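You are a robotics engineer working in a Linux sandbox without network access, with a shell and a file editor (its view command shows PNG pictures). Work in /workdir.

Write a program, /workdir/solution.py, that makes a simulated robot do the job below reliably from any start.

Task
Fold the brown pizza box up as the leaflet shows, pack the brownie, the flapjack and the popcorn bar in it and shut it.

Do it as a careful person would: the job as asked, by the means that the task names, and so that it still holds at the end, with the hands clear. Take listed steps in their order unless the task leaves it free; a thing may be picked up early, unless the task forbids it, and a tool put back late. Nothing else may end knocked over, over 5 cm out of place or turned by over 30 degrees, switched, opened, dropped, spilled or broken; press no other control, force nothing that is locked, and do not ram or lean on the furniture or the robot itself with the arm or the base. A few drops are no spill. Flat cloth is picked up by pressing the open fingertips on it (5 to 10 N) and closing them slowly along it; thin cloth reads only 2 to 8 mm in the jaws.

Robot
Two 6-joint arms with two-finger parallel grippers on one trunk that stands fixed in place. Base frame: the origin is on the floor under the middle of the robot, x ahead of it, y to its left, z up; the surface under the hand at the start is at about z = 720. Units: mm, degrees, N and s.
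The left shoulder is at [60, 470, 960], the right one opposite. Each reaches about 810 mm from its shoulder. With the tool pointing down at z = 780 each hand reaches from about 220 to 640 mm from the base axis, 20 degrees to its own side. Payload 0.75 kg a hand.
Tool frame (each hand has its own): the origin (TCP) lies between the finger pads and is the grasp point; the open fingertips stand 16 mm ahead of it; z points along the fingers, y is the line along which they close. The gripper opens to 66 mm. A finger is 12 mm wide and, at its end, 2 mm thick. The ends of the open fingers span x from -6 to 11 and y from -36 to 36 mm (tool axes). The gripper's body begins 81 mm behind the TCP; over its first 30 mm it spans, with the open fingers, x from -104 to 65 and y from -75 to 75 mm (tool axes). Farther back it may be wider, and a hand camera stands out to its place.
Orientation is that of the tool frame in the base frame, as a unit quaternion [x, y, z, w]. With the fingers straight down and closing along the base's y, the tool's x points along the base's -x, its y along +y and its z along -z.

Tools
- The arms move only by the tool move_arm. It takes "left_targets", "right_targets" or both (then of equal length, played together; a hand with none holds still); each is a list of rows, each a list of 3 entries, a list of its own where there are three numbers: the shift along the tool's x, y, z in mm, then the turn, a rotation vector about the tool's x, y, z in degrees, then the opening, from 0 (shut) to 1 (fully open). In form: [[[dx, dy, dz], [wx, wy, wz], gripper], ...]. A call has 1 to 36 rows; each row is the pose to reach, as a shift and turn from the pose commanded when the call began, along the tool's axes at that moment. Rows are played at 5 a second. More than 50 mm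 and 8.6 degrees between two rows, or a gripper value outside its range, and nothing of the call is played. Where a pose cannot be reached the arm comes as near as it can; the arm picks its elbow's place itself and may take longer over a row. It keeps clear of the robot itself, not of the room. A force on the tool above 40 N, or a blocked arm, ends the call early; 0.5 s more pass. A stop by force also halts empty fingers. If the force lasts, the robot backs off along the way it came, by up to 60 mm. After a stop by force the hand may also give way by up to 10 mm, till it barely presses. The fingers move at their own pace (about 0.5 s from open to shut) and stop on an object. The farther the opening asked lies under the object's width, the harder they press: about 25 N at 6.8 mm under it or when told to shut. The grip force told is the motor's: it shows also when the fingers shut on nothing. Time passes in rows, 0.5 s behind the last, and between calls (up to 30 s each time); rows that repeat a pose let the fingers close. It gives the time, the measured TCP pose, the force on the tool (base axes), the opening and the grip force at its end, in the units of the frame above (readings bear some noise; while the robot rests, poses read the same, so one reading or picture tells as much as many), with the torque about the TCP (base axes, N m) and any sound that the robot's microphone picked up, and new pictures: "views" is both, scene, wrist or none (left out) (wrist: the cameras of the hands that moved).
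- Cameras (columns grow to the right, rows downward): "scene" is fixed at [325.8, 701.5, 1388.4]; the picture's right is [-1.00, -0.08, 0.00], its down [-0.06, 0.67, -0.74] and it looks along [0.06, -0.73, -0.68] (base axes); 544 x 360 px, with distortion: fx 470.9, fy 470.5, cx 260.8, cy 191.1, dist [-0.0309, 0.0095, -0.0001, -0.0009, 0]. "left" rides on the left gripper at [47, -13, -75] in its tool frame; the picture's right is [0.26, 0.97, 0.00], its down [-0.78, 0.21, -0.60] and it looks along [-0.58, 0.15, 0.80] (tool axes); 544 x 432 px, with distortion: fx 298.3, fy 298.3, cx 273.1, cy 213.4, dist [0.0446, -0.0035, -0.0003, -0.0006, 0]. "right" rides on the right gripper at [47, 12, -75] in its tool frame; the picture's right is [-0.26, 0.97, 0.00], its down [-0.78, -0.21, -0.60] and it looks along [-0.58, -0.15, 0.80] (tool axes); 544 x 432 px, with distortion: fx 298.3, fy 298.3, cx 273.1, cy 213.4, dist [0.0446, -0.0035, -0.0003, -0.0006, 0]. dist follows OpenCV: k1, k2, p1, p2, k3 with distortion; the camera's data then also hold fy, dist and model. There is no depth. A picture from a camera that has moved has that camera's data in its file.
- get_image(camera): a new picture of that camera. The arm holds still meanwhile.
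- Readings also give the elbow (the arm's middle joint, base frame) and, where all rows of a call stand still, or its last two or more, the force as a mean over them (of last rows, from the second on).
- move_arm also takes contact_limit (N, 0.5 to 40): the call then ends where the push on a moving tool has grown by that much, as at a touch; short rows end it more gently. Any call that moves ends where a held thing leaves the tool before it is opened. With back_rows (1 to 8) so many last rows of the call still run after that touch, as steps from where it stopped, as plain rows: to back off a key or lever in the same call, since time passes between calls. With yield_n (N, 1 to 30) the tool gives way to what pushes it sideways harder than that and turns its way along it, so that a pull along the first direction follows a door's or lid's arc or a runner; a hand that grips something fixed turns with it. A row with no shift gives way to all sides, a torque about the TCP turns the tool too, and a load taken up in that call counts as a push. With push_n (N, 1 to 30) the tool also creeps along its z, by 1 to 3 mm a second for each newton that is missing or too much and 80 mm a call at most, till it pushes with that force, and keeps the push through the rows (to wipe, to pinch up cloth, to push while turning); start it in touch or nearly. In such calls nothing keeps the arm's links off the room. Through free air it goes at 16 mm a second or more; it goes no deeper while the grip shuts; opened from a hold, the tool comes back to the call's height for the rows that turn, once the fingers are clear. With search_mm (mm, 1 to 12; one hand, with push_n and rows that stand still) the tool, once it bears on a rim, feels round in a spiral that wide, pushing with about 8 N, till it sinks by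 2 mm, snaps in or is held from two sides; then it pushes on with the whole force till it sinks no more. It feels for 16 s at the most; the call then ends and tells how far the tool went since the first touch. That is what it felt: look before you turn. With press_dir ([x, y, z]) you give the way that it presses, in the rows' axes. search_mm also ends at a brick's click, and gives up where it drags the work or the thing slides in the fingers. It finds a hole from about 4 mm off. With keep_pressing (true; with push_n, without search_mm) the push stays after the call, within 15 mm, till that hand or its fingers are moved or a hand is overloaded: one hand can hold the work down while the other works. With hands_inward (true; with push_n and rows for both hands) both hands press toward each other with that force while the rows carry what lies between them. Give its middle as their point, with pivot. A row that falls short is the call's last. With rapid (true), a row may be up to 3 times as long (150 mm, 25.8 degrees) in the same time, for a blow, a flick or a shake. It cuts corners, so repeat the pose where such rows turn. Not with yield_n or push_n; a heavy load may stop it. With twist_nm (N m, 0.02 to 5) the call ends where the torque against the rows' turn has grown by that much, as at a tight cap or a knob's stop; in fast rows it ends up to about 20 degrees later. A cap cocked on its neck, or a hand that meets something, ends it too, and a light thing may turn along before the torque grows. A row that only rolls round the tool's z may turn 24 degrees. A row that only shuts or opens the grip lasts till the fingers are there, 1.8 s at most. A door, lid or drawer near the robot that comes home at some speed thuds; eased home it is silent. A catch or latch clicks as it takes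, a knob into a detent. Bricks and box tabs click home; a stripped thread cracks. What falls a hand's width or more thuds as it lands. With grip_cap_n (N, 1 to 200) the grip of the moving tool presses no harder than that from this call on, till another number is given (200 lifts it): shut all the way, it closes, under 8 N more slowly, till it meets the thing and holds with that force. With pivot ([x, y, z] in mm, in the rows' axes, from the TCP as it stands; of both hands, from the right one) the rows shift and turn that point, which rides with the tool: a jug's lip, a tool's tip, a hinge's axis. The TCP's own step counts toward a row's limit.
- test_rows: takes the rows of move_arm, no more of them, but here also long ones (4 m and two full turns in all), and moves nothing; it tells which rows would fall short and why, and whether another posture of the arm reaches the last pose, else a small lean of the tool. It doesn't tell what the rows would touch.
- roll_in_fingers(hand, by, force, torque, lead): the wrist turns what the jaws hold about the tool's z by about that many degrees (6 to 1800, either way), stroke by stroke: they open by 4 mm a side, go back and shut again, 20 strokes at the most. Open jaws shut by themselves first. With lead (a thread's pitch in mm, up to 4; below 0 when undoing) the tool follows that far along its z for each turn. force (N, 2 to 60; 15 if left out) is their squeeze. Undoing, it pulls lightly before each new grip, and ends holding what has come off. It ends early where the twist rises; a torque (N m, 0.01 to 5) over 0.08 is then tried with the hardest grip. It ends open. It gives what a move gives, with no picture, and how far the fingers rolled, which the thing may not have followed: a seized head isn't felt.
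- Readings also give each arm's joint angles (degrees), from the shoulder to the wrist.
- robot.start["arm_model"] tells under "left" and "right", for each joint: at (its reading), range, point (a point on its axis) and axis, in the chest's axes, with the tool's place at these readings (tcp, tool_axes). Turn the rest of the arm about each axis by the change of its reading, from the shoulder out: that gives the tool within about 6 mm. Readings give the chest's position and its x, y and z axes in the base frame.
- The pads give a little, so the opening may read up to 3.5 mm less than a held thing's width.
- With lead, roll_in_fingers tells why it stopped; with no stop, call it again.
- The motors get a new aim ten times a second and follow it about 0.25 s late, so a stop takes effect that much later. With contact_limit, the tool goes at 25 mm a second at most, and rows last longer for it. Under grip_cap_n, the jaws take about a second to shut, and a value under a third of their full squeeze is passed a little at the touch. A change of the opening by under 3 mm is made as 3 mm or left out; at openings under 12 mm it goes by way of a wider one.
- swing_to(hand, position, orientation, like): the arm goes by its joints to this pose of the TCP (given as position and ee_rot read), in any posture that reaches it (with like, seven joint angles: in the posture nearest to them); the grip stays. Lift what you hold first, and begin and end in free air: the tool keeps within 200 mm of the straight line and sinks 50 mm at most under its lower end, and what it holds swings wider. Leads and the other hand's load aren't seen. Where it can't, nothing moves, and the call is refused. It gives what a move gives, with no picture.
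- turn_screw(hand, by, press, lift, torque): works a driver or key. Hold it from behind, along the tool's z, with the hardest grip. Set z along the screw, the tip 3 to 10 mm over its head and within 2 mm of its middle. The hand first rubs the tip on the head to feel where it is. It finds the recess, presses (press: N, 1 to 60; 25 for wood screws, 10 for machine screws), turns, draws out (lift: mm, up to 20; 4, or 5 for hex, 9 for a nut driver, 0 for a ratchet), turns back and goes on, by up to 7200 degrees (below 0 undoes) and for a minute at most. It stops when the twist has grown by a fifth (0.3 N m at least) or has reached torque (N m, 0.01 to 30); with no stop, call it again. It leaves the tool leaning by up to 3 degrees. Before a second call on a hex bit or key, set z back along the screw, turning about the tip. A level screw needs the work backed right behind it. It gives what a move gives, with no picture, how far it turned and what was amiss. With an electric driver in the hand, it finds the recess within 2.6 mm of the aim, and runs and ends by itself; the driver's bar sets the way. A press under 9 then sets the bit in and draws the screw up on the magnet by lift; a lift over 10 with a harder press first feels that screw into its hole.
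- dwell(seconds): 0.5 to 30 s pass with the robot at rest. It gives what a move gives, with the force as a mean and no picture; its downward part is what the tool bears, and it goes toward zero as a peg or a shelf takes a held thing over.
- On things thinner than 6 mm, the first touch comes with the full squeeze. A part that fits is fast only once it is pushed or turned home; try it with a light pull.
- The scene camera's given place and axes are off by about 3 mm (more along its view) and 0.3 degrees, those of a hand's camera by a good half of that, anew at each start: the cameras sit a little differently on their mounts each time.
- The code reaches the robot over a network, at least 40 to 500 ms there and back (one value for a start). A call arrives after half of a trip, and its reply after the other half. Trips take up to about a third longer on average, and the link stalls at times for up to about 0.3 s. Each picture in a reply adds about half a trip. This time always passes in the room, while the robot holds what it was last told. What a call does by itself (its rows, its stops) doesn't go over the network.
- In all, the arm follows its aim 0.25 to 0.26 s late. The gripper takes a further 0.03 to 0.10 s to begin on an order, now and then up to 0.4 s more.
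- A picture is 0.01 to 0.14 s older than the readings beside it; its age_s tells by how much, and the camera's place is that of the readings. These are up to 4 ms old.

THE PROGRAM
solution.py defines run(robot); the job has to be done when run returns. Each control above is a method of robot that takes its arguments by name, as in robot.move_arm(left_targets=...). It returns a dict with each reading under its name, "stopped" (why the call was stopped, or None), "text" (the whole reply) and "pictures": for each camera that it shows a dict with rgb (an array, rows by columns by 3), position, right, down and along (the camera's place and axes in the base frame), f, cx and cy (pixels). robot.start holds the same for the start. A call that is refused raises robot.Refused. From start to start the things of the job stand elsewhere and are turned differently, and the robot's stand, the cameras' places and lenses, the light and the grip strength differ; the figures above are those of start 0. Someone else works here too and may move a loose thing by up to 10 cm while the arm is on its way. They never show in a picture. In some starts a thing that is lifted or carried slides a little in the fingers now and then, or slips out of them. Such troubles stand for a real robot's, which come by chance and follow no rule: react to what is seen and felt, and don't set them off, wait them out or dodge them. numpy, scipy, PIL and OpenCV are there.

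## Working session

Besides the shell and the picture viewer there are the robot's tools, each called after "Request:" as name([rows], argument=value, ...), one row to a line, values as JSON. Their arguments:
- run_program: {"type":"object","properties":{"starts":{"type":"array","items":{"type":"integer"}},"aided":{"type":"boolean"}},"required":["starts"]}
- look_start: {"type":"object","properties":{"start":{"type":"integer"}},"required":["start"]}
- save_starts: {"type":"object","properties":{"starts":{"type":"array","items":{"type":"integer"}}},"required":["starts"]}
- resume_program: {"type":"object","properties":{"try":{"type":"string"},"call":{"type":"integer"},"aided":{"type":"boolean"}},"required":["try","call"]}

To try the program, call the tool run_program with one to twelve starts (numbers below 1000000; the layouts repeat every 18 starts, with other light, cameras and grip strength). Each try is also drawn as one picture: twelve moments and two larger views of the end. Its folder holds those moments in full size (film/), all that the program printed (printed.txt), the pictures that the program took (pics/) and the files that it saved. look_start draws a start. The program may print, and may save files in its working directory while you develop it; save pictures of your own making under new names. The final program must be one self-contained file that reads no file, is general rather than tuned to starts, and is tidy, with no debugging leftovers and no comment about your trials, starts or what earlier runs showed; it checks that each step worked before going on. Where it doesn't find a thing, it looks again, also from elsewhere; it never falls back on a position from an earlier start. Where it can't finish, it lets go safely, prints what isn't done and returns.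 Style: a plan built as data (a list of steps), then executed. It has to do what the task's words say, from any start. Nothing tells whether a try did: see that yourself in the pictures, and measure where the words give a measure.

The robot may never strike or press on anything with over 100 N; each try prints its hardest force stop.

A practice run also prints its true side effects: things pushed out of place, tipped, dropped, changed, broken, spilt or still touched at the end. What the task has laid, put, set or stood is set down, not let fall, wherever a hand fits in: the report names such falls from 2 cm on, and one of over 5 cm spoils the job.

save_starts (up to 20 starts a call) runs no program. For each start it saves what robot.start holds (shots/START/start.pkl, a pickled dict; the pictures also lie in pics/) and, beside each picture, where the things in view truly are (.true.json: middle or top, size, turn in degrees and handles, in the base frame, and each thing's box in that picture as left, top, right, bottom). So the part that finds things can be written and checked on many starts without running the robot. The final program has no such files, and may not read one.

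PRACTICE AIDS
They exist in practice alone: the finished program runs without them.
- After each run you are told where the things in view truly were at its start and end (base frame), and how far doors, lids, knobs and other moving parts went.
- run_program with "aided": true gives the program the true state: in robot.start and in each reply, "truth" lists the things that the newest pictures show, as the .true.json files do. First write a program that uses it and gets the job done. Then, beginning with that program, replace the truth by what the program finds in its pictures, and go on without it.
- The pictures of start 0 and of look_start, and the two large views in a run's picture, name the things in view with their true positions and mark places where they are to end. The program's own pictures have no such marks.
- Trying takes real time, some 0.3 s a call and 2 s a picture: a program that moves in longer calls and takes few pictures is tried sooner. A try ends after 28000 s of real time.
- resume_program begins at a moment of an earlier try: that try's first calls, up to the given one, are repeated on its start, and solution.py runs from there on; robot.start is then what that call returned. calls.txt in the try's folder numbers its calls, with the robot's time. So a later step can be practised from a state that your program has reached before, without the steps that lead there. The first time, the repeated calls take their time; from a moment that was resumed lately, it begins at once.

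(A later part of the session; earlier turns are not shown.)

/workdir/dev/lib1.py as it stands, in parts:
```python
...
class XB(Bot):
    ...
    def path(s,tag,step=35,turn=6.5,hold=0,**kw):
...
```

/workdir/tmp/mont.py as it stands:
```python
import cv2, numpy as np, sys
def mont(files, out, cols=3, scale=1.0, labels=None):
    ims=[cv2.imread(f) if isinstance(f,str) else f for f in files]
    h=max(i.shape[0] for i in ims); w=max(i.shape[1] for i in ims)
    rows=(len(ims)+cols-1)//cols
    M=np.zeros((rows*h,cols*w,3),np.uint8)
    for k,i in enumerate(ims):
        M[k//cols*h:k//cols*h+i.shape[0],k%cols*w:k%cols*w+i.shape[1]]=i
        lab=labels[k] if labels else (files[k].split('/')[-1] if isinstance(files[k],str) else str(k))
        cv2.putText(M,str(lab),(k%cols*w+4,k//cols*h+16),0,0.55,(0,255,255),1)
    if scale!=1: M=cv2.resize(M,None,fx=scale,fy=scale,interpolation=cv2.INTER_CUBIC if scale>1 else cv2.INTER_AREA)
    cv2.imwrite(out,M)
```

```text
truly, at the start (base frame, mm): brown pizza box middle [326.0, -134.0, 721.0], turned -169.0 degrees; brownie middle [452.0, 137.0, 736.0], turned -32.0 degrees; brown pizza box inside top [326.0, -136.0, 723.0], turned -169.0 degrees; flapjack middle [491.0, 195.0, 736.0], turned -36.0 degrees; popcorn bar middle [530.0, 253.0, 736.0], turned -33.0 degrees; brown pizza box inner wall middle [293.0, 34.0, 721.0], turned to 0.0 degrees (shut 90.0, open 0.0); brown pizza box wall top middle [298.0, 7.0, 721.0], turned to -0.0 degrees (shut 90.0, open 0.0); brown pizza box front wall middle [304.0, -20.0, 721.0], turned to -0.0 degrees (shut 90.0, open 0.0); brown pizza box left front ear middle [412.0, 2.0, 721.0], turned to -0.0 degrees (shut 90.0, open 0.0); small baking tray middle [491.0, 195.0, 723.0],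 turned -34.0 degrees; brown pizza box right side middle [217.0, -156.0, 721.0], turned to -0.0 degrees (shut 90.0, open 0.0); brown pizza box right front ear middle [194.0, -40.0, 721.0], turned to -0.0 degrees (shut 90.0, open 0.0); brown pizza box left side middle [435.0, -113.0, 721.0], turned to 0.0 degrees (shut 90.0, open 0.0); brown pizza box back wall middle [348.0, -248.0, 721.0], turned to -0.0 degrees (shut 90.0, open 0.0); brown pizza box right back ear middle [239.0, -269.0, 721.0], turned to 0.0 degrees (shut 90.0, open 0.0); brown pizza box left back ear middle [457.0, -227.0, 721.0], turned to 0.0 degrees (shut 90.0, open 0.0)
truly, at the end (base frame, mm): brown pizza box inside top [380.0, -37.0, 723.0], turned -179.0 degrees; brown pizza box wall top middle [379.0, 53.0, 771.0], turned to 87.3 degrees (shut 90.0, open 0.0); brown pizza box lid flap middle [379.0, 45.0, 750.0], turned to 87.1 degrees (shut 90.0, open 0.0); brown pizza box front wall middle [379.0, 56.0, 746.0], turned to 89.4 degrees (shut 90.0, open 0.0); brown pizza box inner wall middle [379.0, 49.0, 747.0], turned to 91.9 degrees (shut 90.0, open 0.0); brown pizza box lid middle [381.0, -43.0, 771.0], turned to 92.5 degrees (shut 90.0, open 0.0); brown pizza box right lid wing middle [300.0, -41.0, 751.0], turned to 93.2 degrees (shut 90.0, open 0.0); brown pizza box left lid wing middle [461.0, -38.0, 751.0], turned to 93.5 degrees (shut 90.0, open 0.0); brown pizza box right side middle [294.0, -37.0, 746.0], turned to 90.5 degrees (shut 90.0, open 0.0); brown pizza box left side middle [466.0, -34.0, 746.0], turned to 91.3 degrees (shut 90.0, open 0.0); small baking tray middle [491.0, 195.0, 723.0], turned -34.0 degrees; brown pizza box back wall middle [382.0, -128.0, 746.0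], turned to 87.5 degrees (shut 90.0, open 0.0); leaflet middle [664.0, -211.0, 853.0], turned -88.0 degrees
truly, parts that move: brown pizza box inner wall turns from 90 (shut) to 0 (open) degrees: 0 at the start, -1.3 to 108.8 on the way, 91.9 at the end; brown pizza box wall top turns from 90 (shut) to 0 (open) degrees: -0 at the start, -0 to 97.5 on the way, 87.3 at the end; brown pizza box front wall turns from 90 (shut) to 0 (open) degrees: -0 at the start, -0.2 to 90.5 on the way, 89.4 at the end; brown pizza box left front ear turns from 90 (shut) to 0 (open) degrees: -0 at the start, -27.9 to 161.5 on the way, 89.6 at the end; brown pizza box right side turns from 90 (shut) to 0 (open) degrees: -0 at the start, -0 to 153.4 on the way, 90.5 at the end; brown pizza box right front ear turns from 90 (shut) to 0 (open) degrees: -0 at the start, -26.9 to 160.4 on the way, 89.6 at the end; brown pizza box left side turns from 90 (shut) to 0 (open) degrees: 0 at the start, 0 to 146.8 on the way, 91.3 at the end; brown pizza box back wall turns from 90 (shut) to 0 (open) degrees: -0 at the start, -0.5 to 90.6 on the way, 87.5 at the end

start 106: the program ran to its end; ended at 1322 s after 544 calls; force stops 0; side effects: none; picture: runs/036_start106/film.png
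truly, at the start (base frame, mm): brown pizza box middle [494.0, -207.0, 721.0], turned 172.0 degrees; brownie middle [539.0, 196.0, 736.0], turned -118.0 degrees; brown pizza box inside top [494.0, -209.0, 723.0], turned 172.0 degrees; flapjack middle [600.0, 161.0, 736.0], turned -122.0 degrees; popcorn bar middle [661.0, 126.0, 736.0], turned -119.0 degrees; brown pizza box right side middle [384.0, -191.0, 721.0], turned to 0.0 degrees (shut 90.0, open 0.0); brown pizza box right front ear middle [402.0, -74.0, 721.0], turned to -0.0 degrees (shut 90.0, open 0.0); brown pizza box front wall middle [511.0, -92.0, 721.0], turned to -0.0 degrees (shut 90.0, open 0.0); brown pizza box right back ear middle [367.0, -305.0, 721.0], turned to 0.0 degrees (shut 90.0, open 0.0); brown pizza box wall top middle [515.0, -64.0, 721.0], turned to -0.0 degrees (shut 90.0, open 0.0); brown pizza box inner wall middle [519.0, -37.0, 721.0], turned to 0.0 degrees (shut 90.0, open 0.0); brown pizza box back wall middle [477.0, -322.0, 721.0], turned to -0.0 degrees (shut 90.0, open 0.0); brown pizza box left side middle [604.0, -223.0, 721.0], turned to 0.0 degrees (shut 90.0, open 0.0); brown pizza box left front ear middle [621.0, -107.0, 721.0], turned to -0.0 degrees (shut 90.0, open 0.0); brown pizza box right lid wing middle [360.0, -420.0, 721.0], turned to 0.0 degrees (shut 90.0, open 0.0); brown pizza box left back ear middle [587.0, -338.0, 721.0], turned to 0.0 degrees (shut 90.0, open 0.0)
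truly, at the end (base frame, mm): brown pizza box inside top [434.0, -34.0, 723.0], turned 174.0 degrees; brown pizza box wall top middle [443.0, 56.0, 771.0], turned to 88.5 degrees (shut 90.0, open 0.0); brown pizza box lid flap middle [442.0, 48.0, 753.0], turned to 87.7 degrees (shut 90.0, open 0.0); brown pizza box front wall middle [443.0, 59.0, 746.0], turned to 89.4 degrees (shut 90.0, open 0.0); brown pizza box inner wall middle [443.0, 52.0, 747.0], turned to 90.7 degrees (shut 90.0, open 0.0); brown pizza box lid middle [434.0, -39.0, 772.0], turned to 91.8 degrees (shut 90.0, open 0.0); brown pizza box left lid wing middle [515.0, -44.0, 753.0], turned to 92.9 degrees (shut 90.0, open 0.0); brown pizza box right lid wing middle [353.0, -28.0, 753.0], turned to 91.8 degrees (shut 90.0, open 0.0); brown pizza box left side middle [520.0, -40.0, 746.0], turned to 91.5 degrees (shut 90.0, open 0.0); brown pizza box right side middle [348.0, -24.0, 746.0], turned to 89.6 degrees (shut 90.0, open 0.0); brown pizza box back wall middle [425.0, -124.0, 746.0], turned to 87.4 degrees (shut 90.0, open 0.0); small baking tray middle [600.0, 161.0, 723.0], turned -120.0 degrees; leaflet middle [768.0, -208.0, 853.0], turned -84.0 degrees
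truly, parts that move: brown pizza box right side turns from 90 (shut) to 0 (open) degrees: 0 at the start, 0 to 150.5 on the way, 89.6 at the end; brown pizza box right front ear turns from 90 (shut) to 0 (open) degrees: -0 at the start, -43.5 to 167.2 on the way, 89.6 at the end; brown pizza box front wall turns from 90 (shut) to 0 (open) degrees: -0 at the start, -1 to 90.5 on the way, 89.4 at the end; brown pizza box right back ear turns from 90 (shut) to 0 (open) degrees: 0 at the start, -43.5 to 172 on the way, 90.1 at the end; brown pizza box wall top turns from 90 (shut) to 0 (open) degrees: -0 at the start, -0 to 97.7 on the way, 88.5 at the end; brown pizza box inner wall turns from 90 (shut) to 0 (open) degrees: 0 at the start, -1.3 to 109.8 on the way, 90.7 at the end; brown pizza box back wall turns from 90 (shut) to 0 (open) degrees: -0 at the start, -0.3 to 90.6 on the way, 87.4 at the end; brown pizza box left side turns from 90 (shut) to 0 (open) degrees: 0 at the start, 0 to 159.1 on the way, 91.5 at the end

start 107: the program ran to its end; ended at 1866 s after 729 calls; force stops 1, the hardest at 44 N; side effects: none; picture: runs/036_start107/film.png
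truly, at the start (base frame, mm): brown pizza box middle [374.0, -255.0, 721.0], turned -164.0 degrees; brownie middle [400.0, 74.0, 736.0], turned -45.0 degrees; brown pizza box inside top [374.0, -257.0, 723.0], turned -164.0 degrees; flapjack middle [451.0, 122.0, 736.0], turned -49.0 degrees; popcorn bar middle [502.0, 170.0, 736.0], turned -46.0 degrees; brown pizza box left side middle [481.0, -225.0, 721.0], turned to 0.0 degrees (shut 90.0, open 0.0); brown pizza box back wall middle [405.0, -367.0, 721.0], turned to -0.0 degrees (shut 90.0, open 0.0); brown pizza box front wall middle [342.0, -143.0, 721.0], turned to -0.0 degrees (shut 90.0, open 0.0); brown pizza box right side middle [267.0, -285.0, 721.0], turned to 0.0 degrees (shut 90.0, open 0.0); brown pizza box left back ear middle [512.0, -337.0, 721.0], turned to 0.0 degrees (shut 90.0, open 0.0); brown pizza box wall top middle [335.0, -116.0, 721.0], turned to -0.0 degrees (shut 90.0, open 0.0); brown pizza box left front ear middle [449.0, -112.0, 721.0], turned to -0.0 degrees (shut 90.0, open 0.0); brown pizza box right back ear middle [298.0, -397.0, 721.0], turned to 0.0 degrees (shut 90.0, open 0.0); brown pizza box inner wall middle [327.0, -90.0, 721.0], turned to 0.0 degrees (shut 90.0, open 0.0); brown pizza box right front ear middle [235.0, -172.0, 721.0], turned to -0.0 degrees (shut 90.0, open 0.0); brown pizza box lid middle [435.0, -474.0, 721.0], turned to 0.0 degrees (shut 90.0, open 0.0)
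truly, at the end (base frame, mm): brown pizza box inside top [339.0, -94.0, 723.0], turned 163.0 degrees; brown pizza box wall top middle [365.0, -8.0, 771.0], turned to 89.3 degrees (shut 90.0, open 0.0); brown pizza box front wall middle [366.0, -4.0, 746.0], turned to 89.4 degrees (shut 90.0, open 0.0); brown pizza box lid flap middle [363.0, -15.0, 749.0], turned to 86.8 degrees (shut 90.0, open 0.0); brown pizza box inner wall middle [364.0, -11.0, 746.0], turned to 89.9 degrees (shut 90.0, open 0.0); brown pizza box lid middle [337.0, -99.0, 770.0], turned to 92.9 degrees (shut 90.0, open 0.0); brown pizza box left lid wing middle [416.0, -120.0, 751.0], turned to 92.2 degrees (shut 90.0, open 0.0); brown pizza box right lid wing middle [261.0, -72.0, 751.0], turned to 95.0 degrees (shut 90.0, open 0.0); brown pizza box left side middle [421.0, -117.0, 746.0], turned to 91.5 degrees (shut 90.0, open 0.0); brown pizza box right side middle [257.0, -67.0, 746.0], turned to 90.4 degrees (shut 90.0, open 0.0); small baking tray middle [452.0, 141.0, 723.0], turned -48.0 degrees; brown pizza box back wall middle [312.0, -181.0, 746.0], turned to 87.5 degrees (shut 90.0, open 0.0)
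truly, parts that move: brown pizza box left side turns from 90 (shut) to 0 (open) degrees: 0 at the start, 0 to 159.8 on the way, 91.5 at the end; brown pizza box back wall turns from 90 (shut) to 0 (open) degrees: -0 at the start, -0.7 to 90.5 on the way, 87.5 at the end; brown pizza box front wall turns from 90 (shut) to 0 (open) degrees: -0 at the start, -0.4 to 90.5 on the way, 89.4 at the end; brown pizza box right side turns from 90 (shut) to 0 (open) degrees: 0 at the start, 0 to 153 on the way, 90.4 at the end; brown pizza box left back ear turns from 90 (shut) to 0 (open) degrees: 0 at the start, -75.2 to 170.1 on the way, 90.9 at the end; brown pizza box wall top turns from 90 (shut) to 0 (open) degrees: -0 at the start, -0 to 97.8 on the way, 89.3 at the end; brown pizza box left front ear turns from 90 (shut) to 0 (open) degrees: -0 at the start, -75.2 to 161.8 on the way, 89.6 at the end; brown pizza box right back ear turns from 90 (shut) to 0 (open) degrees: 0 at the start, -52.6 to 169.5 on the way, 89.5 at the end
```

```bash
cd /workdir; ls; cat tmp/o.sh; wc src/*; bash tmp/o.sh 036 | sed 's/\(Carry\|Drag\) \[[^]]*\]/C/g' | cut -c1-1500
```

```text
MUJOCO_LOG.TXT
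dev
pics
runs
shots
solution.py
src
start0
tmp
# compact out.txt:  o.sh RUN
for d in $(ls -dv runs/$1*); do echo; echo -n "== ${d#runs/} $(date -r $d/log.txt +%H:%M) "; cat $d/out.txt | sed 's/Crease//; s/\. */ /g; s/\[ */[/g; s/a move was cut short (stopped in//; s/(the readings.*//; s/; the commanded.*//; s/the force on the tool passed its limit//; s/^[0-9]* \([^!]\)/\1/; s/^ *//; s/ *$//; s/^\(Side\|Ear\) //' | tr '\n' '|' | sed 's/|*STEP \([0-9]*\) t[0-9]*|/ #\1 /g; s/  */ /g'; done; echo
   118    547   4060 src/p1_kin.py
   139    846   6731 src/p2_box.py
   168   1257  10004 src/p3_view.py
   310   2100  17490 src/p4_track.py
   120    759   6330 src/p4b_things.py
   172   1006   9193 src/p5_rig.py
   132    849   6884 src/p6_plan.py
   848   5077  41237 src/p7_fold.py
   303   1741  16439 src/p9_job.py
  2310  14182 118368 total

== 036_start90 04:46  #0 C|||FS=11|C||FS=22|FS=79|C|Side|FS=96 #1 C|||NS=18|NS=84|NS=94 NFE=-35 NBE=-38 #2 FFE=-39 FBE=91 #3 NBE=91 #4 FFE=89 #5 C|Ear|NFE=88 #6 |||||||C||top=8||C|||top=10|C|||C||top=2|C|||C||||C||||||FFE=95|C|Lock|Lock front=89 top=89 inner=89 NFE=95|Square #7 ||FW=20||FW=55|FW=86|FW=97 #8 NW=18|NW=41|NW=69|NW=92 #9 flap=31|flap=51|flap=59|flap=75 #10 Prise back=14 NFE=94 FFE=94|Lid back=29 flap=81 #11 Pack [1 52 ] #12 Pack [-2 2 ] #13 Pack [-10 -41 ] #14 Shut back=88 lid=88|END t2256 cpu161|
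== 036_start91 04:22  #0 FS=7|FS=17|FS=84|FS=96 FFE=-43 FBE=-41 #1 C||NS=18|NS=91 NFE=-36 NBE=-31 #2 FBE=93 #3 NBE=94 #4 FFE=88 #5 NFE=89 #6 |C||||||C|Lock|Lock front=89 top=89 inner=89|Square #7 NFE=94 FW=6|FW=16|FW=4||FW=17||FW=32|FW=70|FW=95 #8 C|||NW=20|NW=34|NW=69|NW=91 #9 flap=22 FFE=98|flap=63|flap=78 #10 Prise lid=16|Lid back=30 lid=9 #11 Pack [-1 48 ] #12 Pack [-0 4 ] #13 Pack [-7 -41 ] #14 Shut back=88 lid=88|END t1458 cpu113|
== 036_start93 04:18  #0 Swivel [322 -98 170 ]|||FS=18|FS=88 FFE=-7 #1 C|||||||C||NS=19|NS=87 NFE=-13 NBE=-14 #2 C|Ear|FBE=92 #3 C|Ear|NBE=93 #4 FFE=84 #5 NFE=94 #6 C||top=15|Lock front=89 top=90 inner=89|Square #7 FW=11|FW=20||FW=56|FW=87|FW=96 #8 |NW=20|NW=62|NW=91 #9 flap=20|flap=61|flap=78 #10 Prise back=12 FFE=98|Lid back=27 #11 Pack [0 55 ] #12 Pack [4 7 ] #13 Pack [-5 -42 ] #14 Shut back=89 lid=89|END t1267 cpu109|
== 036_start95 04:21  #0 C|||FS=18|FS=91 FFE=-48 FBE=-25 #1 C FFE=-24|FFE=-24|NS=19|NS=89 NFE=-15 #2 C|Ear|FBE=92 #3 C|Ear|NBE=92 #4 C|Ear|FFE=90 #5 C|Ear|NFE=89 #6 C||top=8||C|Lock|Lock front=89 top=89 inner=89|Square #7 ||C||FW=27|FW=37|FW=72|FW=94 #8 C|||NW=14|NW=37|NW=67|NW=91 #9 LOST@75/3|flap=24 FW=90|414 ! row 19 (right hand): at 40 N|flap=62|flap=79 #10 Prise back=15|Lid back=29 #11 Pack [-4 51 ] #12 Pack [4 2 ] #13 Pack [3 -42 ] #14 Shut back=87 lid=88|END t1418 cpu136|
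== 036_start97 04:20 LOST@0/10|LOST@5/0 1 #0 C|Swivel [297 -7 148 ]|Swivel [286 1 168 ]||FS=16|FS=94 FBE=-37 #1 C||NS=6 FFE=-29|C||NS=20|C|Side|NS=93 NFE=-35 NBE=-8 #2 C|Ear|FBE=93 #3 C|Ear|NBE=90 #4 FFE=89 #5 C|Ear|NFE=89 #6 top=10|Lock front=90 top=89 inner=89|Square #7 FW=9|C||FW=18|FW=29|FW=71|FW=94 #8 C||NW=17|NW=40|NW=71|NW=94 #9 C||LOST@76/36|flap=31|flap=51|flap=60|flap=76 #10 Prise back=12|Lid back=26 #11 Pack [-6 53 ] #12 Pack [1 6 ] #13 Pack [-7 -40 ] #14 Shut back=89 lid=90|END t1352 cpu150|
== 036_start99 04:22  #0 FS=15|FS=93 FBE=-30 #1 C|||NS=13|NS=56|NS=87 NFE=-16 NBE=-14 #2 FFE=-31 FBE=92 #3 NBE=92 #4 FFE=92 #5 NFE=89 #6 C||||||top=15|C|Lock|Lock front=89 top=90 inner=89|Square #7 FW=11|FW=24|FW=34|FW=68|FW=95 #8 C||NW=22 FBE=96|NW=65|NW=91 #9 flap=25|flap=59|flap=78 #10 Prise back=15 lid=8 NW=91|LOST@73/3|Lid back=8 lid=-0 FBE=91|Lid back=22 lid=8 #11 Pack [-2 49 ] #12 Pack [-3 3 ] #13 Pack [-1 -43 ] #14 Shut back=91 lid=87 flap=72|END t1546 cpu116|
== 036_start100 04:16  #0 FS=16|FS=89 FFE=-15 FBE=-17 #1 |NS=21|NS=87 NFE=-11 NBE=-12 #2 C|Ear|FBE=92 #3 NBE=92 #4 FFE=90 #5 NFE=89 #6 |||top=7||||Lock front=89 top=89 inner=89|Square NFE=96 #7 FW=16|FW=28|FW=61|FW=94 #8 NW=21|NW=62|NW=92 #9 flap=29|flap=53|flap=76 #10 Prise lid=12|Lid back=29 #11 Pack [-14 47 ] #12 Pack [-1 4 ] #13 Pack [-9 -41 ] #14 Shut back=89 lid=88|END t1216 cpu91|
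== 036_start102 04:30  #0 C||FS=8|FS=21|FS=72|C|Side|FS=95 #1 C|||C||FFE=-41|C||NS=22|NS=88 NFE=-12 NBE=-18 #2 Ear|FBE=97 #3 NBE=94 #4 FFE=92 #5 NFE=92 #6 ||||C|||C|||C||top=15|Lock front=89 top=89 inner=89|Square #7 |FW=13|FW=24|FW=40|FW=68|FW=95 #8 C||NW=22|NW=63|NW=95 #9 flap=22|flap=59|flap=84 #10 Prise lid=15|Lid back=30 #11 Pack [2 49 ] #12 Pack [2 6 ] #13 Pack [41 -396 ]|Pack [10 -41 ] #14 Shut back=89 lid=87 NBE=85|END t1886 cpu123|
== 036_start103 04:24  #0 C|||FS=17|FS=87 #1 C FFE=-7|FFE=-7||NS=19|NS=88 NFE=-23 NBE=-22 #2 C|Ear|Ear|FBE=93 #3 C|Ear|NBE=90 #4 C|Ear|FFE=88 #5 C|Ear|NFE=91 #6 top=10 NFE=85|C|Lock|C||||C|Lock|Lock front=89 top=89 inner=89|Square NFE=93 #7 ||FW=11|FW=20|350 ! row 2 (right hand): at 43 N|front=91 FW=74|FW=93 #8 C||||NW=24|NW=31|NW=63|NW=94 #9 flap=7|flap=22|flap=54|flap=76 #10 Prise back=9|Lid back=31 lid=-1 #11 Pack [-5 49 ] #12 Pack [5 6 ] #13 Pack [-1 -42 ] #14 Shut back=88 lid=88|END t1518 cpu126|
== 036_start104 04:18  #0 |FS=17|FS=88 FBE=-13 #1 C||NS=18|NS=89 NFE=-29 NBE=-28 #2 C|Ear|FBE=92 #3 C|Ear|NBE=91 #4 C|Ear|FFE=86 #5 C|Ear|NFE=85 #6 C||top=10|C|Lock||Lock front=90 top=89 inner=89|Square #7 C||262 ! row 19 (right hand): at 40 N|FW=19|FW=26|FW=63|FW=94 #8 C||NW=16|NW=26|NW=74|NW=92 #9 368 ! row 2 (right hand): at 41 N|382 ! row 16 (right hand): at 40 N|flap=67|flap=73 #10 Prise back=11|Lid back=29 NFE=69 #11 Pack [-1 51 ] #12 Pack [1 6 ] #13 Pack [-4 -42 ] #14 Shut back=89 lid=88 NFE=83|END t1285 cpu112|
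== 036_start106 04:17  #0 |C||FS=18|FS=84|FS=95 FBE=-17 #1 NS=20|NS=89 NFE=-27 NBE=-21 #2 C FFE=-38|FFE=-38|FBE=93 #3 NBE=92 #4 FFE=88 #5 NFE=89 #6 C||top=8||Lock front=89 top=90 inner=89 FFE=94|Square #7 C|||FW=21||C||FW=62|FW=92 #8 NW=23|NW=64|NW=91 #9 flap=19|flap=62|flap=76 #10 Prise back=13 NBE=92|Lid back=28 #11 Pack [-1 49 ] #12 bar 438 30 False [595 9 160 9 -120 1] [0 0 0 ] 0 51|435 ! row 5 (left hand): the held thing left the tool|bar 460 30 False [593 5 161 1 -116 4] [0 0 0 ] 0 26|Pack [-1 6 ] #13 bar 486 30 False [656 5 125 9 -120 1] [0 0 0 ] 0 00|Nudge|bar 490 30 False [626 1 136 9 -118 9] [0 0 0 ] 0 51|Pack [3 -32 ] #14 Shut back=90 lid=87 flap=70 NS=94 FW=69|END t1321 cpu99|
== 036_start107 04:32  #0 |FS=12|C|Side|FS=20|FS=85|FS=96 FFE=-43 #1 C||||NS=17|C|Side|NS=90 #2 FBE=91 #3 C|Ear|NFE=-27 NBE=91 #4 C|Ear|FFE=89 #5 C|Ear|NFE=80|NFE=91 #6 |C|||FFE=94|top=14|Lock|Lock|C|Lock|Lock front=89 top=89 inner=89|Square #7 C|||||||FW=26|FW=56|FW=94 #8 449 ! row 2 (right hand): at 44 N|C||NW=34|NW=56|NW=85|NW=95 #9 flap=20|flap=26|C||flap=61|flap=84 #10 Prise back=9|C|Lid|Lid back=28 FFE=92 #11 C|Pack [-6 -178 ]|bar 613 30 False [397 1 73 9 -46 3] [0 0 0 ] 0 02|Pack [5 -194 ]|bar 617 30 False [391 2 92 -45 1] [0 0 0 ] 0 43|Pack [9 50 ] #12 bar 641 30 False [447 7 122 3 -46 3] [0 0 0 ] 0 01|Pack [-30 -256 ]|Pack [-1 5 ] #13 bar 666 30 False [498 4 170 6 -46 3] [0 0 0 ] 0 04|Pack [-73 -315 ]|Pack [-73 -315 ]|Pack [-73 -315 ]|Pack [-73 -316 ]|Pack [-2 -37 ] #14 Shut front=98 back=87 lid=89 NBE=83|END t1864 cpu155|
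```

```bash
cd /workdir; cat dev/mk.py; cat tmp/v.py; diff -r src tmp/src036 && echo same
```

```text
# mk.py aided FROM TO [RUN CALL]  : builds solution.py
import sys,glob,pickle,os
A=sys.argv[1:]; src=''.join(open(f).read() for f in sorted(glob.glob('/workdir/src/p*.py'))); res=None; extra=''
if len(A)>3:
    exec(open('/workdir/tmp/base.py').read()); L=[l for l in loadall(rundir(A[3])+'/states.pkl') if l['call']<=int(A[4])][-1]; res=pickle.dumps(L); print('resume at call',L['call'],L['tag'])
    extra='def measure_mount(v): pass\n'
src+=f'\nRESUME={res!r}\nSTEPS=({A[1]},{A[2]})\n'+extra+''.join(open(f'/workdir/dev/{n}.py').read() for n in('hook',A[0],'tail'))
src+='\n'+os.environ.get('X','')+'\n'
open('/workdir/solution.py','w').write(src); compile(src,'s','exec')
import sys,glob,re; sys.path.insert(0,'tmp')
from mont import *
d=sorted(glob.glob('runs/'+sys.argv[1]+'*'))[-1]
f=[x for pat in sys.argv[2].split(',') for x in sorted(glob.glob(d+'/'+pat+'*.jpg'))]
cols=int(sys.argv[3]) if len(sys.argv)>3 else 3; sc=float(sys.argv[4]) if len(sys.argv)>4 else 1
ims=[(255*(cv2.imread(i)/255)**.75).astype('uint8') for i in f]
if len(sys.argv)>5:
    x0,y0,x1,y1=map(int,sys.argv[5].split(',')); ims=[i[y0:y1,x0:x1] for i in ims]
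ims=[cv2.resize(i,None,fx=sc,fy=sc,interpolation=cv2.INTER_CUBIC if sc>1 else cv2.INTER_AREA) for i in ims]
mont(ims,'tmp/a.png',cols,1,[x.split('/')[-1][:-4] for x in f])
same
```

```bash
cd /workdir; cat > tmp/m13.py <<'E'
import sys,glob; sys.path.insert(0,'tmp')
from mont import *
ims=[];n=[]
for d in sorted(glob.glob('runs/036*')):
    f=sorted(glob.glob(d+'/left_*_s13.jpg'),key=lambda s:int(s.split('_')[-2]))
    ims.append(cv2.resize(cv2.imread(f[-1]),None,fx=.7,fy=.7,interpolation=cv2.INTER_AREA)); n.append(d[9:])
mont(ims,'tmp/a.png',4,1,n)
E
python3 tmp/m13.py; ls runs/036_start107 | head -5; ls runs/036_start107 | grep -E 's1[123]'
```

```text
calls.txt
film
film.png
left_000_.jpg
left_004_survey.jpg
left_613_s11.jpg
left_615_s11.jpg
left_617_s11.jpg
left_619_s11.jpg
left_622_s11.jpg
left_632_s11.jpg
left_637_s11.jpg
left_639_s11.jpg
left_641_s12.jpg
left_643_s12.jpg
left_645_s12.jpg
left_647_s12.jpg
left_657_s12.jpg
left_662_s12.jpg
left_664_s12.jpg
left_666_s13.jpg
left_668_s13.jpg
left_670_s13.jpg
left_672_s13.jpg
left_674_s13.jpg
left_676_s13.jpg
left_679_s13.jpg
left_681_s13.jpg
left_683_s13.jpg
left_694_s13.jpg
left_699_s13.jpg
left_701_s13.jpg
right_605_s11.jpg
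right_609_s11.jpg
right_633_s11.jpg
right_658_s12.jpg
right_695_s13.jpg
scene_610_s11.jpg
scene_638_s11.jpg
scene_663_s12.jpg
scene_700_s13.jpg
```

View /workdir/tmp/a.png

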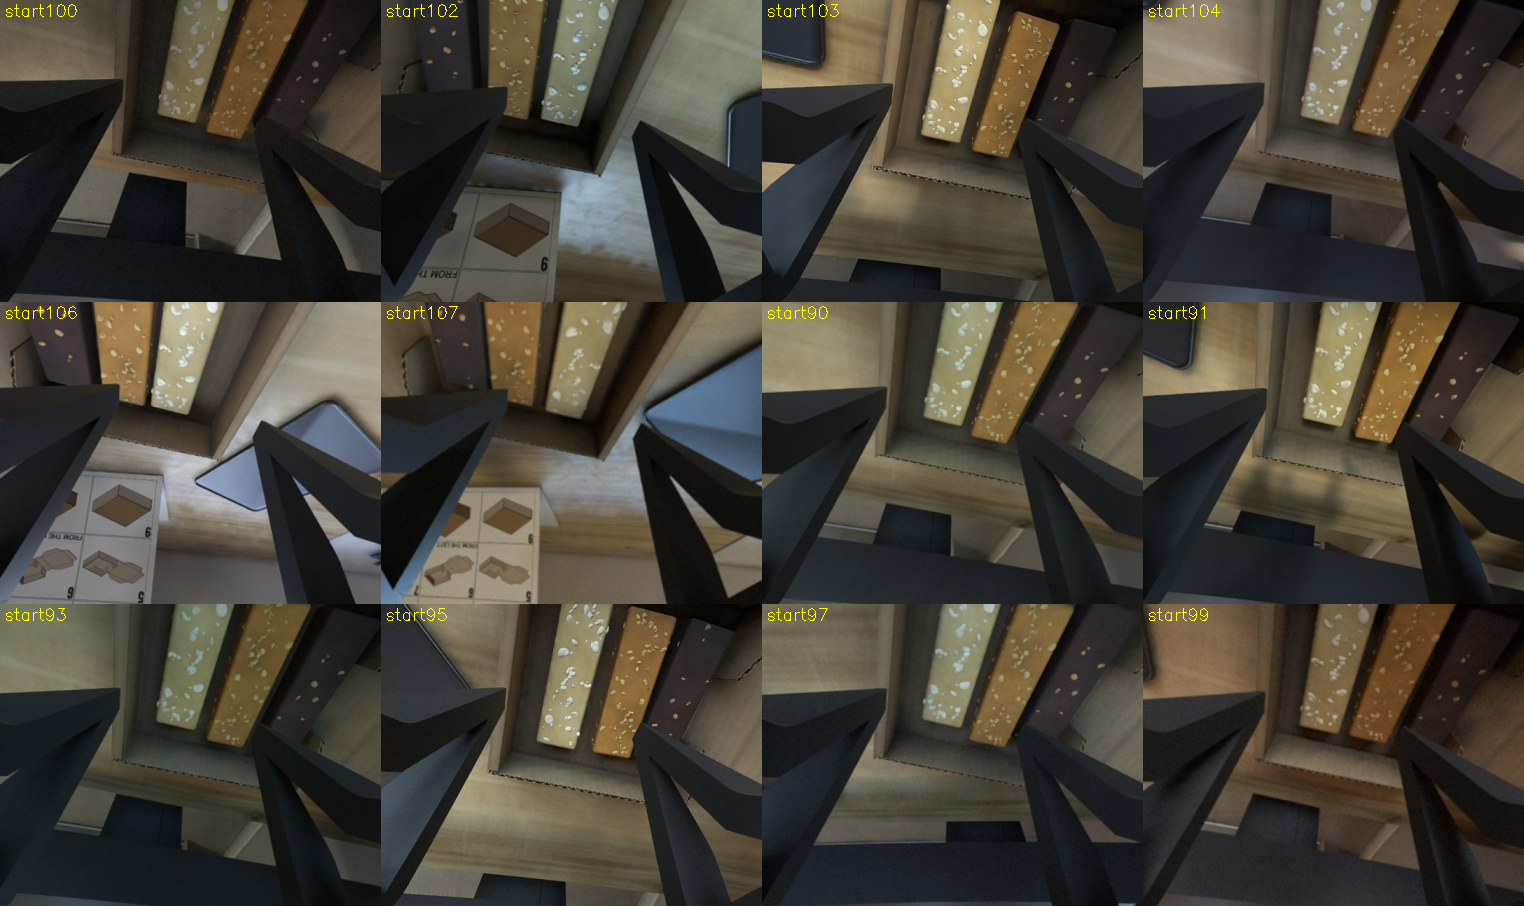

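```bash
cd /workdir; cat src/p9_job.py
```

```text
# ------------------------------------------------------------------ the job

BEST_PLACE = vec(375, -50, 182)
LOOKOUTS = [(15, {"left": vec(340, 230, 950), "right": vec(330, -150, 960)}),
            (28, {"left": vec(330, 260, 990), "right": vec(335, -80, 990)}),
            (15, {"right": vec(360, -260, 990), "left": vec(380, 140, 980)}),
            (15, {"left": vec(310, 340, 980), "right": vec(300, -40, 980)})]
FIRST_LOOKS = [("right", (0, 130, 0), 170, -60), ("right", (0, 40, 0), 130, 80), ("right", (-20, 120, 0), 90, 10),
               ("left", (0, -90, 0), 160, -90), ("left", (0, -110, 0), 110, -10), ("left", (0, -120, 0), 80, -140)]


class Job:
    """Carries out manoeuvres: chooses how, brings the box and the hands into place, and looks."""

    def __init__(self, robot):
        self.rig, self.room, self.release = Rig(robot), None, {}
        self.bars = self.rig.bars

    @property
    def box(self):
        return self.rig.tracker.box

    def obstacles(self, box, manoeuvre=Manoeuvre):
        """The points that the whole arm keeps clear of, and those that the fingers may touch."""
        solid, touchable = [self.room.points], [box_points(box.folded(manoeuvre.giving_way))]
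        (touchable if manoeuvre.away else solid).extend(fill(bar.top, 12) for bar in self.bars.values())
        return np.vstack(solid), np.vstack(touchable)

    def choose(self, manoeuvre, box, enough=1.0, least=0.0, other=()):
        """The first way with enough ease, else the easiest."""
        obstacles, best, least = self.obstacles(box, manoeuvre), None, least or manoeuvre.least_ease
        for number, (hand, how) in enumerate(manoeuvre.choices(box)):
            if manoeuvre.failed.count(number) > 1:
                continue
            poses, hold = manoeuvre.poses(box, *how), None
            ease = self.room.ease(self.rig.arms[hand], poses, *obstacles, other, least)
            holder = manoeuvre.holder(other_hand(hand))
            if ease > least and holder:
                swept = np.vstack([arm_points(hand, pose) for pose in some(poses)])
                hold = self.choose(holder, box, enough, least, swept)
                ease = min(ease, hold.ease) if hold else least
            if ease > least:
                best, least = Way(number, ease, hand, how, hold), ease
                if ease >= enough:
                    break
        return best

    def leeway(self, manoeuvre, places):
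        """For each place of the box, the most degrees that a way of doing it leaves to the joints' limits."""
        box, best = self.box, {}
        turns = np.array([turn(Z, yaw - box.yaw) for yaw in places[:, 2]])
        solid, card = self.obstacles(box, manoeuvre)
        origins = np.c_[places[:, :2], np.full(len(places), TABLE_Z)]
        for hand, how in manoeuvre.choices(box):
            poses = manoeuvre.poses(box, *how)
            away, poses = poses[:manoeuvre.away], some(poses[manoeuvre.away:])
            if (not away or self.room.ease(self.rig.arms[hand], away, solid, card) > 0.5) and all(
                    clearance(hand, pose, card, fingers=False) > 4 for pose in poses):
                leeway = self.rig.arms[hand].leeway(
                    [Pose(origins + turns @ (pose.pos - box.origin), turns @ pose.rot, 0) for pose in poses])
                body = np.vstack([pose.pos + BODY_POINTS @ pose.rot.T for pose in poses])
                body = body[abs(body[:, 2] - PLATFORM[0, 2]) < 10] - box.origin
                clear = places[:, 0] + (turns[:, 0] @ body.T).min(1, initial=0) > PLATFORM[:, 0].max() + 3
                best[hand] = np.maximum(leeway * clear, best.get(hand, 0))
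        for hand, holder in ((hand, manoeuvre.holder(other_hand(hand))) for hand in best):
            if holder:
                best[hand] = np.minimum(best[hand], self.leeway(holder, places))
        return np.max([np.zeros(len(places)), *best.values()], 0)

    def places_for(self, manoeuvre, sides):
        """Places of the box at which the manoeuvre may be possible, the most promising first."""
        box, weights = self.box, (1.3, 1, 3)
        yaws = range(152, 213, 6) if sides else [box.yaw]
        places = np.array(list(product(np.arange(self.room.least_x, 500, 12), range(-270, 51, 20), yaws)))
        leeway = np.minimum(self.leeway(manoeuvre, places),
                            self.leeway(Clamp(HANDS, sides) if sides else Drag(), places))
        gaps = self.room.gaps(box, places)
        costs = (np.linalg.norm((places - BEST_PLACE) * weights, axis=1) + 12 * np.maximum(12 - leeway, 0)
                 + 0.2 * np.linalg.norm((places - box.state[:3]) * weights, axis=1) + 6 * np.maximum(25 - gaps, 0))
        costs[(leeway < 8 * manoeuvre.least_ease) | (gaps < 10)] = np.inf
        while costs.min() < np.inf:
            best = costs.argmin()
            yield places[best]
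            costs += np.maximum(45 - np.linalg.norm((places - places[best]) * weights, axis=1), 0)
            costs[best] = np.inf

    def mover_to(self, place, sides):
        """The manoeuvre that slides the box there past other things, or None."""
        box = self.box
        least_gap = min(self.room.gaps(box, [box.state[:3]])[0] - 3, 8)
        for share, *bow in ((0.5, 0, 0), (0.5, 0, -25), (0.5, -25, 0), (0.5, -35, -50), (0.25, -10, -40), (0.75, -15, -60)):
            stops = [box.state[:3] + share * (place - box.state[:3]) + (*bow, 0), place]
            mover = Carry(sides, stops) if sides else Drag(stops)
            if (self.room.gaps(box, [stage.state[:3] for stage in slide(box, stops)]).min() > least_gap
                    and self.choose(mover, box)):
                return mover
        return None

    def make_room(self, manoeuvre):
        """Slides the box to a good place at which the manoeuvre can be done; tells whether it did."""
        sides = [side for side in ("far side", "near side") if self.box[side] > 60]
        best, ease = None, 1.2 * manoeuvre.least_ease
        for place in islice(self.places_for(manoeuvre, sides), 60):
            mover = self.mover_to(place, sides)
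            way = mover and self.choose(manoeuvre, slide(self.box, [place])[-1], 0.9, ease)
            if way:
                best, ease = mover, way.ease
                if ease >= 0.9:
                    break
        if not best:
            self.room.make_do()
        elif np.linalg.norm((best.stops[-1] - self.box.state[:3]) * (1, 1, 3)) > 9:
            self.attempt(best)
            return True
        return False

    def astray(self):
        """Whether the box has crept too near the table's edge or other things."""
        return self.box.origin[0] < self.room.least_x - 10 or self.room.gaps(self.box, [self.box.state[:3]])[0] < 7

    def travel(self, hand, goal):
        """Takes a hand through free air, parking the other if that is in the way."""
        if self.rig.arms[hand].pose.rows_to(goal, 0.1) == 1:
            return
        other = self.rig.arms[other_hand(hand)]
        fixed = np.vstack(self.obstacles(self.box))
        points = np.vstack([fixed, arm_points(other.hand, other.pose)])
        clear = clearance(hand, goal, arm_points(other.hand, other.pose)) > 12
        way = route(self.rig.arms[hand], goal, points) if clear else None
        if way is None:
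            aside = route(other, parked(other.hand), np.vstack([fixed, arm_points(hand, self.rig.arms[hand].pose)]))
            way = route(self.rig.arms[hand], goal, np.vstack([fixed, arm_points(other.hand, parked(other.hand))]))
            if not (aside and way):
                raise Trouble(f"the {hand} hand finds no free way")
            self.rig.move({other.hand: aside}, free=True)
        self.rig.move({hand: way}, free=True, grip_cap_n=200)

    def visit(self, look):
        """The view that this look gives, in a list; none if the hand cannot get there."""
        way = self.choose(look, self.box)
        with suppress(Trouble):
            if way:
                self.travel(look.hand, look.poses(self.box, *way.how)[0])
                return self.rig.views(look.hand)
        return []

    def survey(self):
        """Finds the blank and what stands around it, from one lookout or the next."""
        views = self.rig.views(*CAMERAS)
        for lean, lookout in LOOKOUTS:
            with suppress(Trouble):
                self.rig.tracker.forget()
                self.bars.clear()
                for hand, place in lookout.items():
                    self.rig.swing(hand, place, hand_rot(90, lean))
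                views = self.rig.views("right", "left", "scene") + views
                return self.explore(views)
        raise Trouble("the blank, the leaflet and the bars are not all to be seen")

    def explore(self, views):
        """Looks at the blank from several sides, which also tells how far the arms' readings are off."""
        if not self.rig.tracker.locate(views[:1], {}, 10, blank_candidates(views[0])):
            raise Trouble("the blank is not to be seen")
        self.furnish(views)
        for hand, point, height, toward in FIRST_LOOKS:
            seen = self.visit(Look.along(hand, self.box.to_base(point), height, toward))
            if seen:
                self.look(["scene"] * (height > 150), {}, 0.1, seen)
        if not self.furnish(views + self.visit(Look.along("left", self.bars["flapjack"].origin, 150, -20))):
            raise Trouble("the leaflet or the tray is not to be seen")

    def furnish(self, views):
        """Puts the leaflet and the tray with its bars into the room; tells whether they showed clearly."""
        views = [self.rig.tracker.prepare(view) for view in views]
        leaflet, leaflet_score = LEAFLET.find(views, vec(self.box.origin[0] + 310, self.box.origin[1], -90), 300, 30)[0]
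        tray, tray_score = TRAY.find(views, vec(440, 220, 0), 300, 180, 10)[0]
        self.room = Room([fill(placed(PAGE, leaflet), 15), fill(placed(TRAY_RIM * (1, 1, -0.4), tray), 12)], self.box)
        for name, shift in ON_TRAY.items():
            self.bars[name] = Bar(vec(*placed(shift, tray)[:2], tray[2]), BAR_COLOURS[name],
                                  [view for view in views if view.name == "left"])
        return min(leaflet_score, tray_score) > 0.5

    def look(self, cameras, ranges, slid=36, earlier=()):
        """Finds the box anew. Where that fails, it looks from elsewhere and searches farther."""
        rig = self.rig
        if rig.tracker.locate([*earlier, *rig.views(*cameras)], ranges, slid):
            return
        rig.move({hand: [raised(hand, arm.pose, 150)] for hand, arm in rig.arms.items()}, pace=20, free=True)
        for hand, toward in (("left", -70), ("right", 60), ("left", -10), ("right", 0)):
            seen = self.visit(Look.along(hand, self.box.origin, 210, toward))
            if seen and rig.tracker.locate(seen + rig.views(other_hand(hand), "scene"), ranges, 125):
                return
        raise Trouble("the box is not to be found")

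    def find_bar(self, name, sure=0.65):
        """Finds a bar near where it was, else farther off and from other sides."""
        bar, uncovered = self.bars[name], self.rig.tracker.prepare
        if bar.locate(uncovered(*self.rig.views("left")), 30, sure):
            return
        for toward, more in ((-20, 0.1), (-100, 0.05), (60, 0), (-160, -0.05), (-20, -0.12)):
            for view in self.visit(Look.along("left", bar.origin, 200, toward)):
                if bar.locate(uncovered(view), 170, sure + more):
                    return
        raise Trouble(f"the {name} is not to be found")

    def attempt(self, manoeuvre):
        way = self.choose(manoeuvre, self.box)
        if manoeuvre.wants_room and (way is None or self.astray()) and self.make_room(manoeuvre):
            return
        if way is None:
            manoeuvre.settle_for_less()
            return
        other = other_hand(way.hand)
        holder, poses = manoeuvre.holder(other), manoeuvre.poses(self.box, *way.how)
        stations = {other: holder.poses(self.box, *way.hold.how)[0]} if way.hold else {}
        stations[way.hand] = poses[0]
        idle, failed = arm_points(other, self.rig.arms[other].pose), manoeuvre.failed
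        manoeuvre.failed += (way.number,)
        if not way.hold and min(clearance(way.hand, pose, idle) for pose in poses) < 40:
            self.travel(other, parked(other))
        for station in stations.items():
            self.travel(*station)
        manoeuvre.aim(self, list(stations))
        aimed = manoeuvre.poses(self.box, *way.how)[1]
        if np.linalg.norm(aimed.pos - poses[1].pos) > 10 or aimed.rot[:, 0] @ poses[1].rot[:, 0] < cos(8):
            manoeuvre.failed = failed
            return
        for station in stations.items():
            self.travel(*station)
        angles = self.box.state[3:]
        if way.hold:
            holder.perform(self, other, way.hold.how)
        manoeuvre.perform(self, way.hand, way.how)
        if max(self.box.state[3:] - angles) > 5:
            manoeuvre.failed = failed

    def finish(self, hand, way, ranges, second_look=None):
        """Withdraws both hands and sees where the box is and where, within these ranges, its hinges are."""
        self.rig.move({hand: way}, pace=14, free=True)
        if self.release:
            self.rig.move(self.release, pace=20, free=True)
        hands, self.release = [hand, *self.release], {}
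        views = self.rig.views(*hands) + (self.visit(second_look) if second_look else [])
        self.look(["scene"], ranges, earlier=views)

    def let_go(self):
        """Stops pressing, frees what the jaws hold and lifts both hands clear."""
        self.release = {}
        for hand, arm in sorted(self.rig.arms.items(), key=lambda item: item[1].pose.push.any()):
            for outward in (0, 15, 30):
                with suppress(Trouble):
                    width = self.rig.measured(hand).opening
                    loose = arm.pose.but(outward * X, min(width + 10 * (width > 1), FULL_OPEN), (0, 0, 0))
                    up = raised(hand, loose, 130)
                    self.rig.move({hand: [loose] * 3 + [up, up.but(opening=FULL_OPEN)]},
                                  pace=12, free=True, checked=False, grip_cap_n=200)
                    break

    def carry_out(self, manoeuvres):
        """Attempts the first of the manoeuvres that is not done, until the last one is."""
        while not manoeuvres[-1].done(self):
            manoeuvre = next(manoeuvre for manoeuvre in manoeuvres if not manoeuvre.done(self))
            if manoeuvre.tries == 0:
                raise Trouble("every try has failed")
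            manoeuvre.tries -= 1
            try:
                self.attempt(manoeuvre)
            except Trouble:
                manoeuvre.recover(self)


def build_plan():
    """The steps in their order: what each is to achieve, and the manoeuvres that lead there."""
    return [
        ("fold the far side up", [Swivel(), Crease(["far side"], 12), Side("far side", 85.5, 151)]),
        ("fold the near side up", [Crease(["near side"], 12), Side("near side", 85.5, 149)]),
        ("fold the far back ear in", [Ear("far back ear", 86, 169)]),
        ("fold the near back ear in", [Ear("near back ear", 86, 169)]),
        ("fold the far front ear in", [Ear("far front ear", 81, 159)]),
        ("fold the near front ear in", [Ear("near front ear", 81, 160)]),
        ("fold the front up, over and down", [Crease(["top", "inner"], 10), Hoist(), Lock(), Square()]),
        ("fold the far wing in", [Crease(["far wing"], 89)]),
        ("fold the near wing in", [Crease(["near wing"], 89)]),
        ("fold the flap in", [Crease(["flap"], 72, 149)]),
        ("fold the back wall up", [Ear("far back ear", 79, 169), Ear("near back ear", 79, 169), Prise(), Lid()]),
        ("pack the brownie", [Nudge("brownie"), Pack("brownie", 56)]),
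        ("pack the flapjack", [Nudge("flapjack"), Pack("flapjack", 7)]),
        ("pack the popcorn bar", [Nudge("popcorn bar"), Pack("popcorn bar", -41)]),
        ("shut the lid", [Shut()]),
    ]


def run(robot):
    job, plan = Job(robot), build_plan()
    try:
        job.survey()
        while plan:
            job.carry_out(plan[0][1])
            plan.pop(0)
        print("The box is folded, packed and shut.")
    except Trouble as trouble:
        job.let_go()
        print(f"Stopped because {trouble}. Not done: {'; '.join(goal for goal, _ in plan)}.")
```

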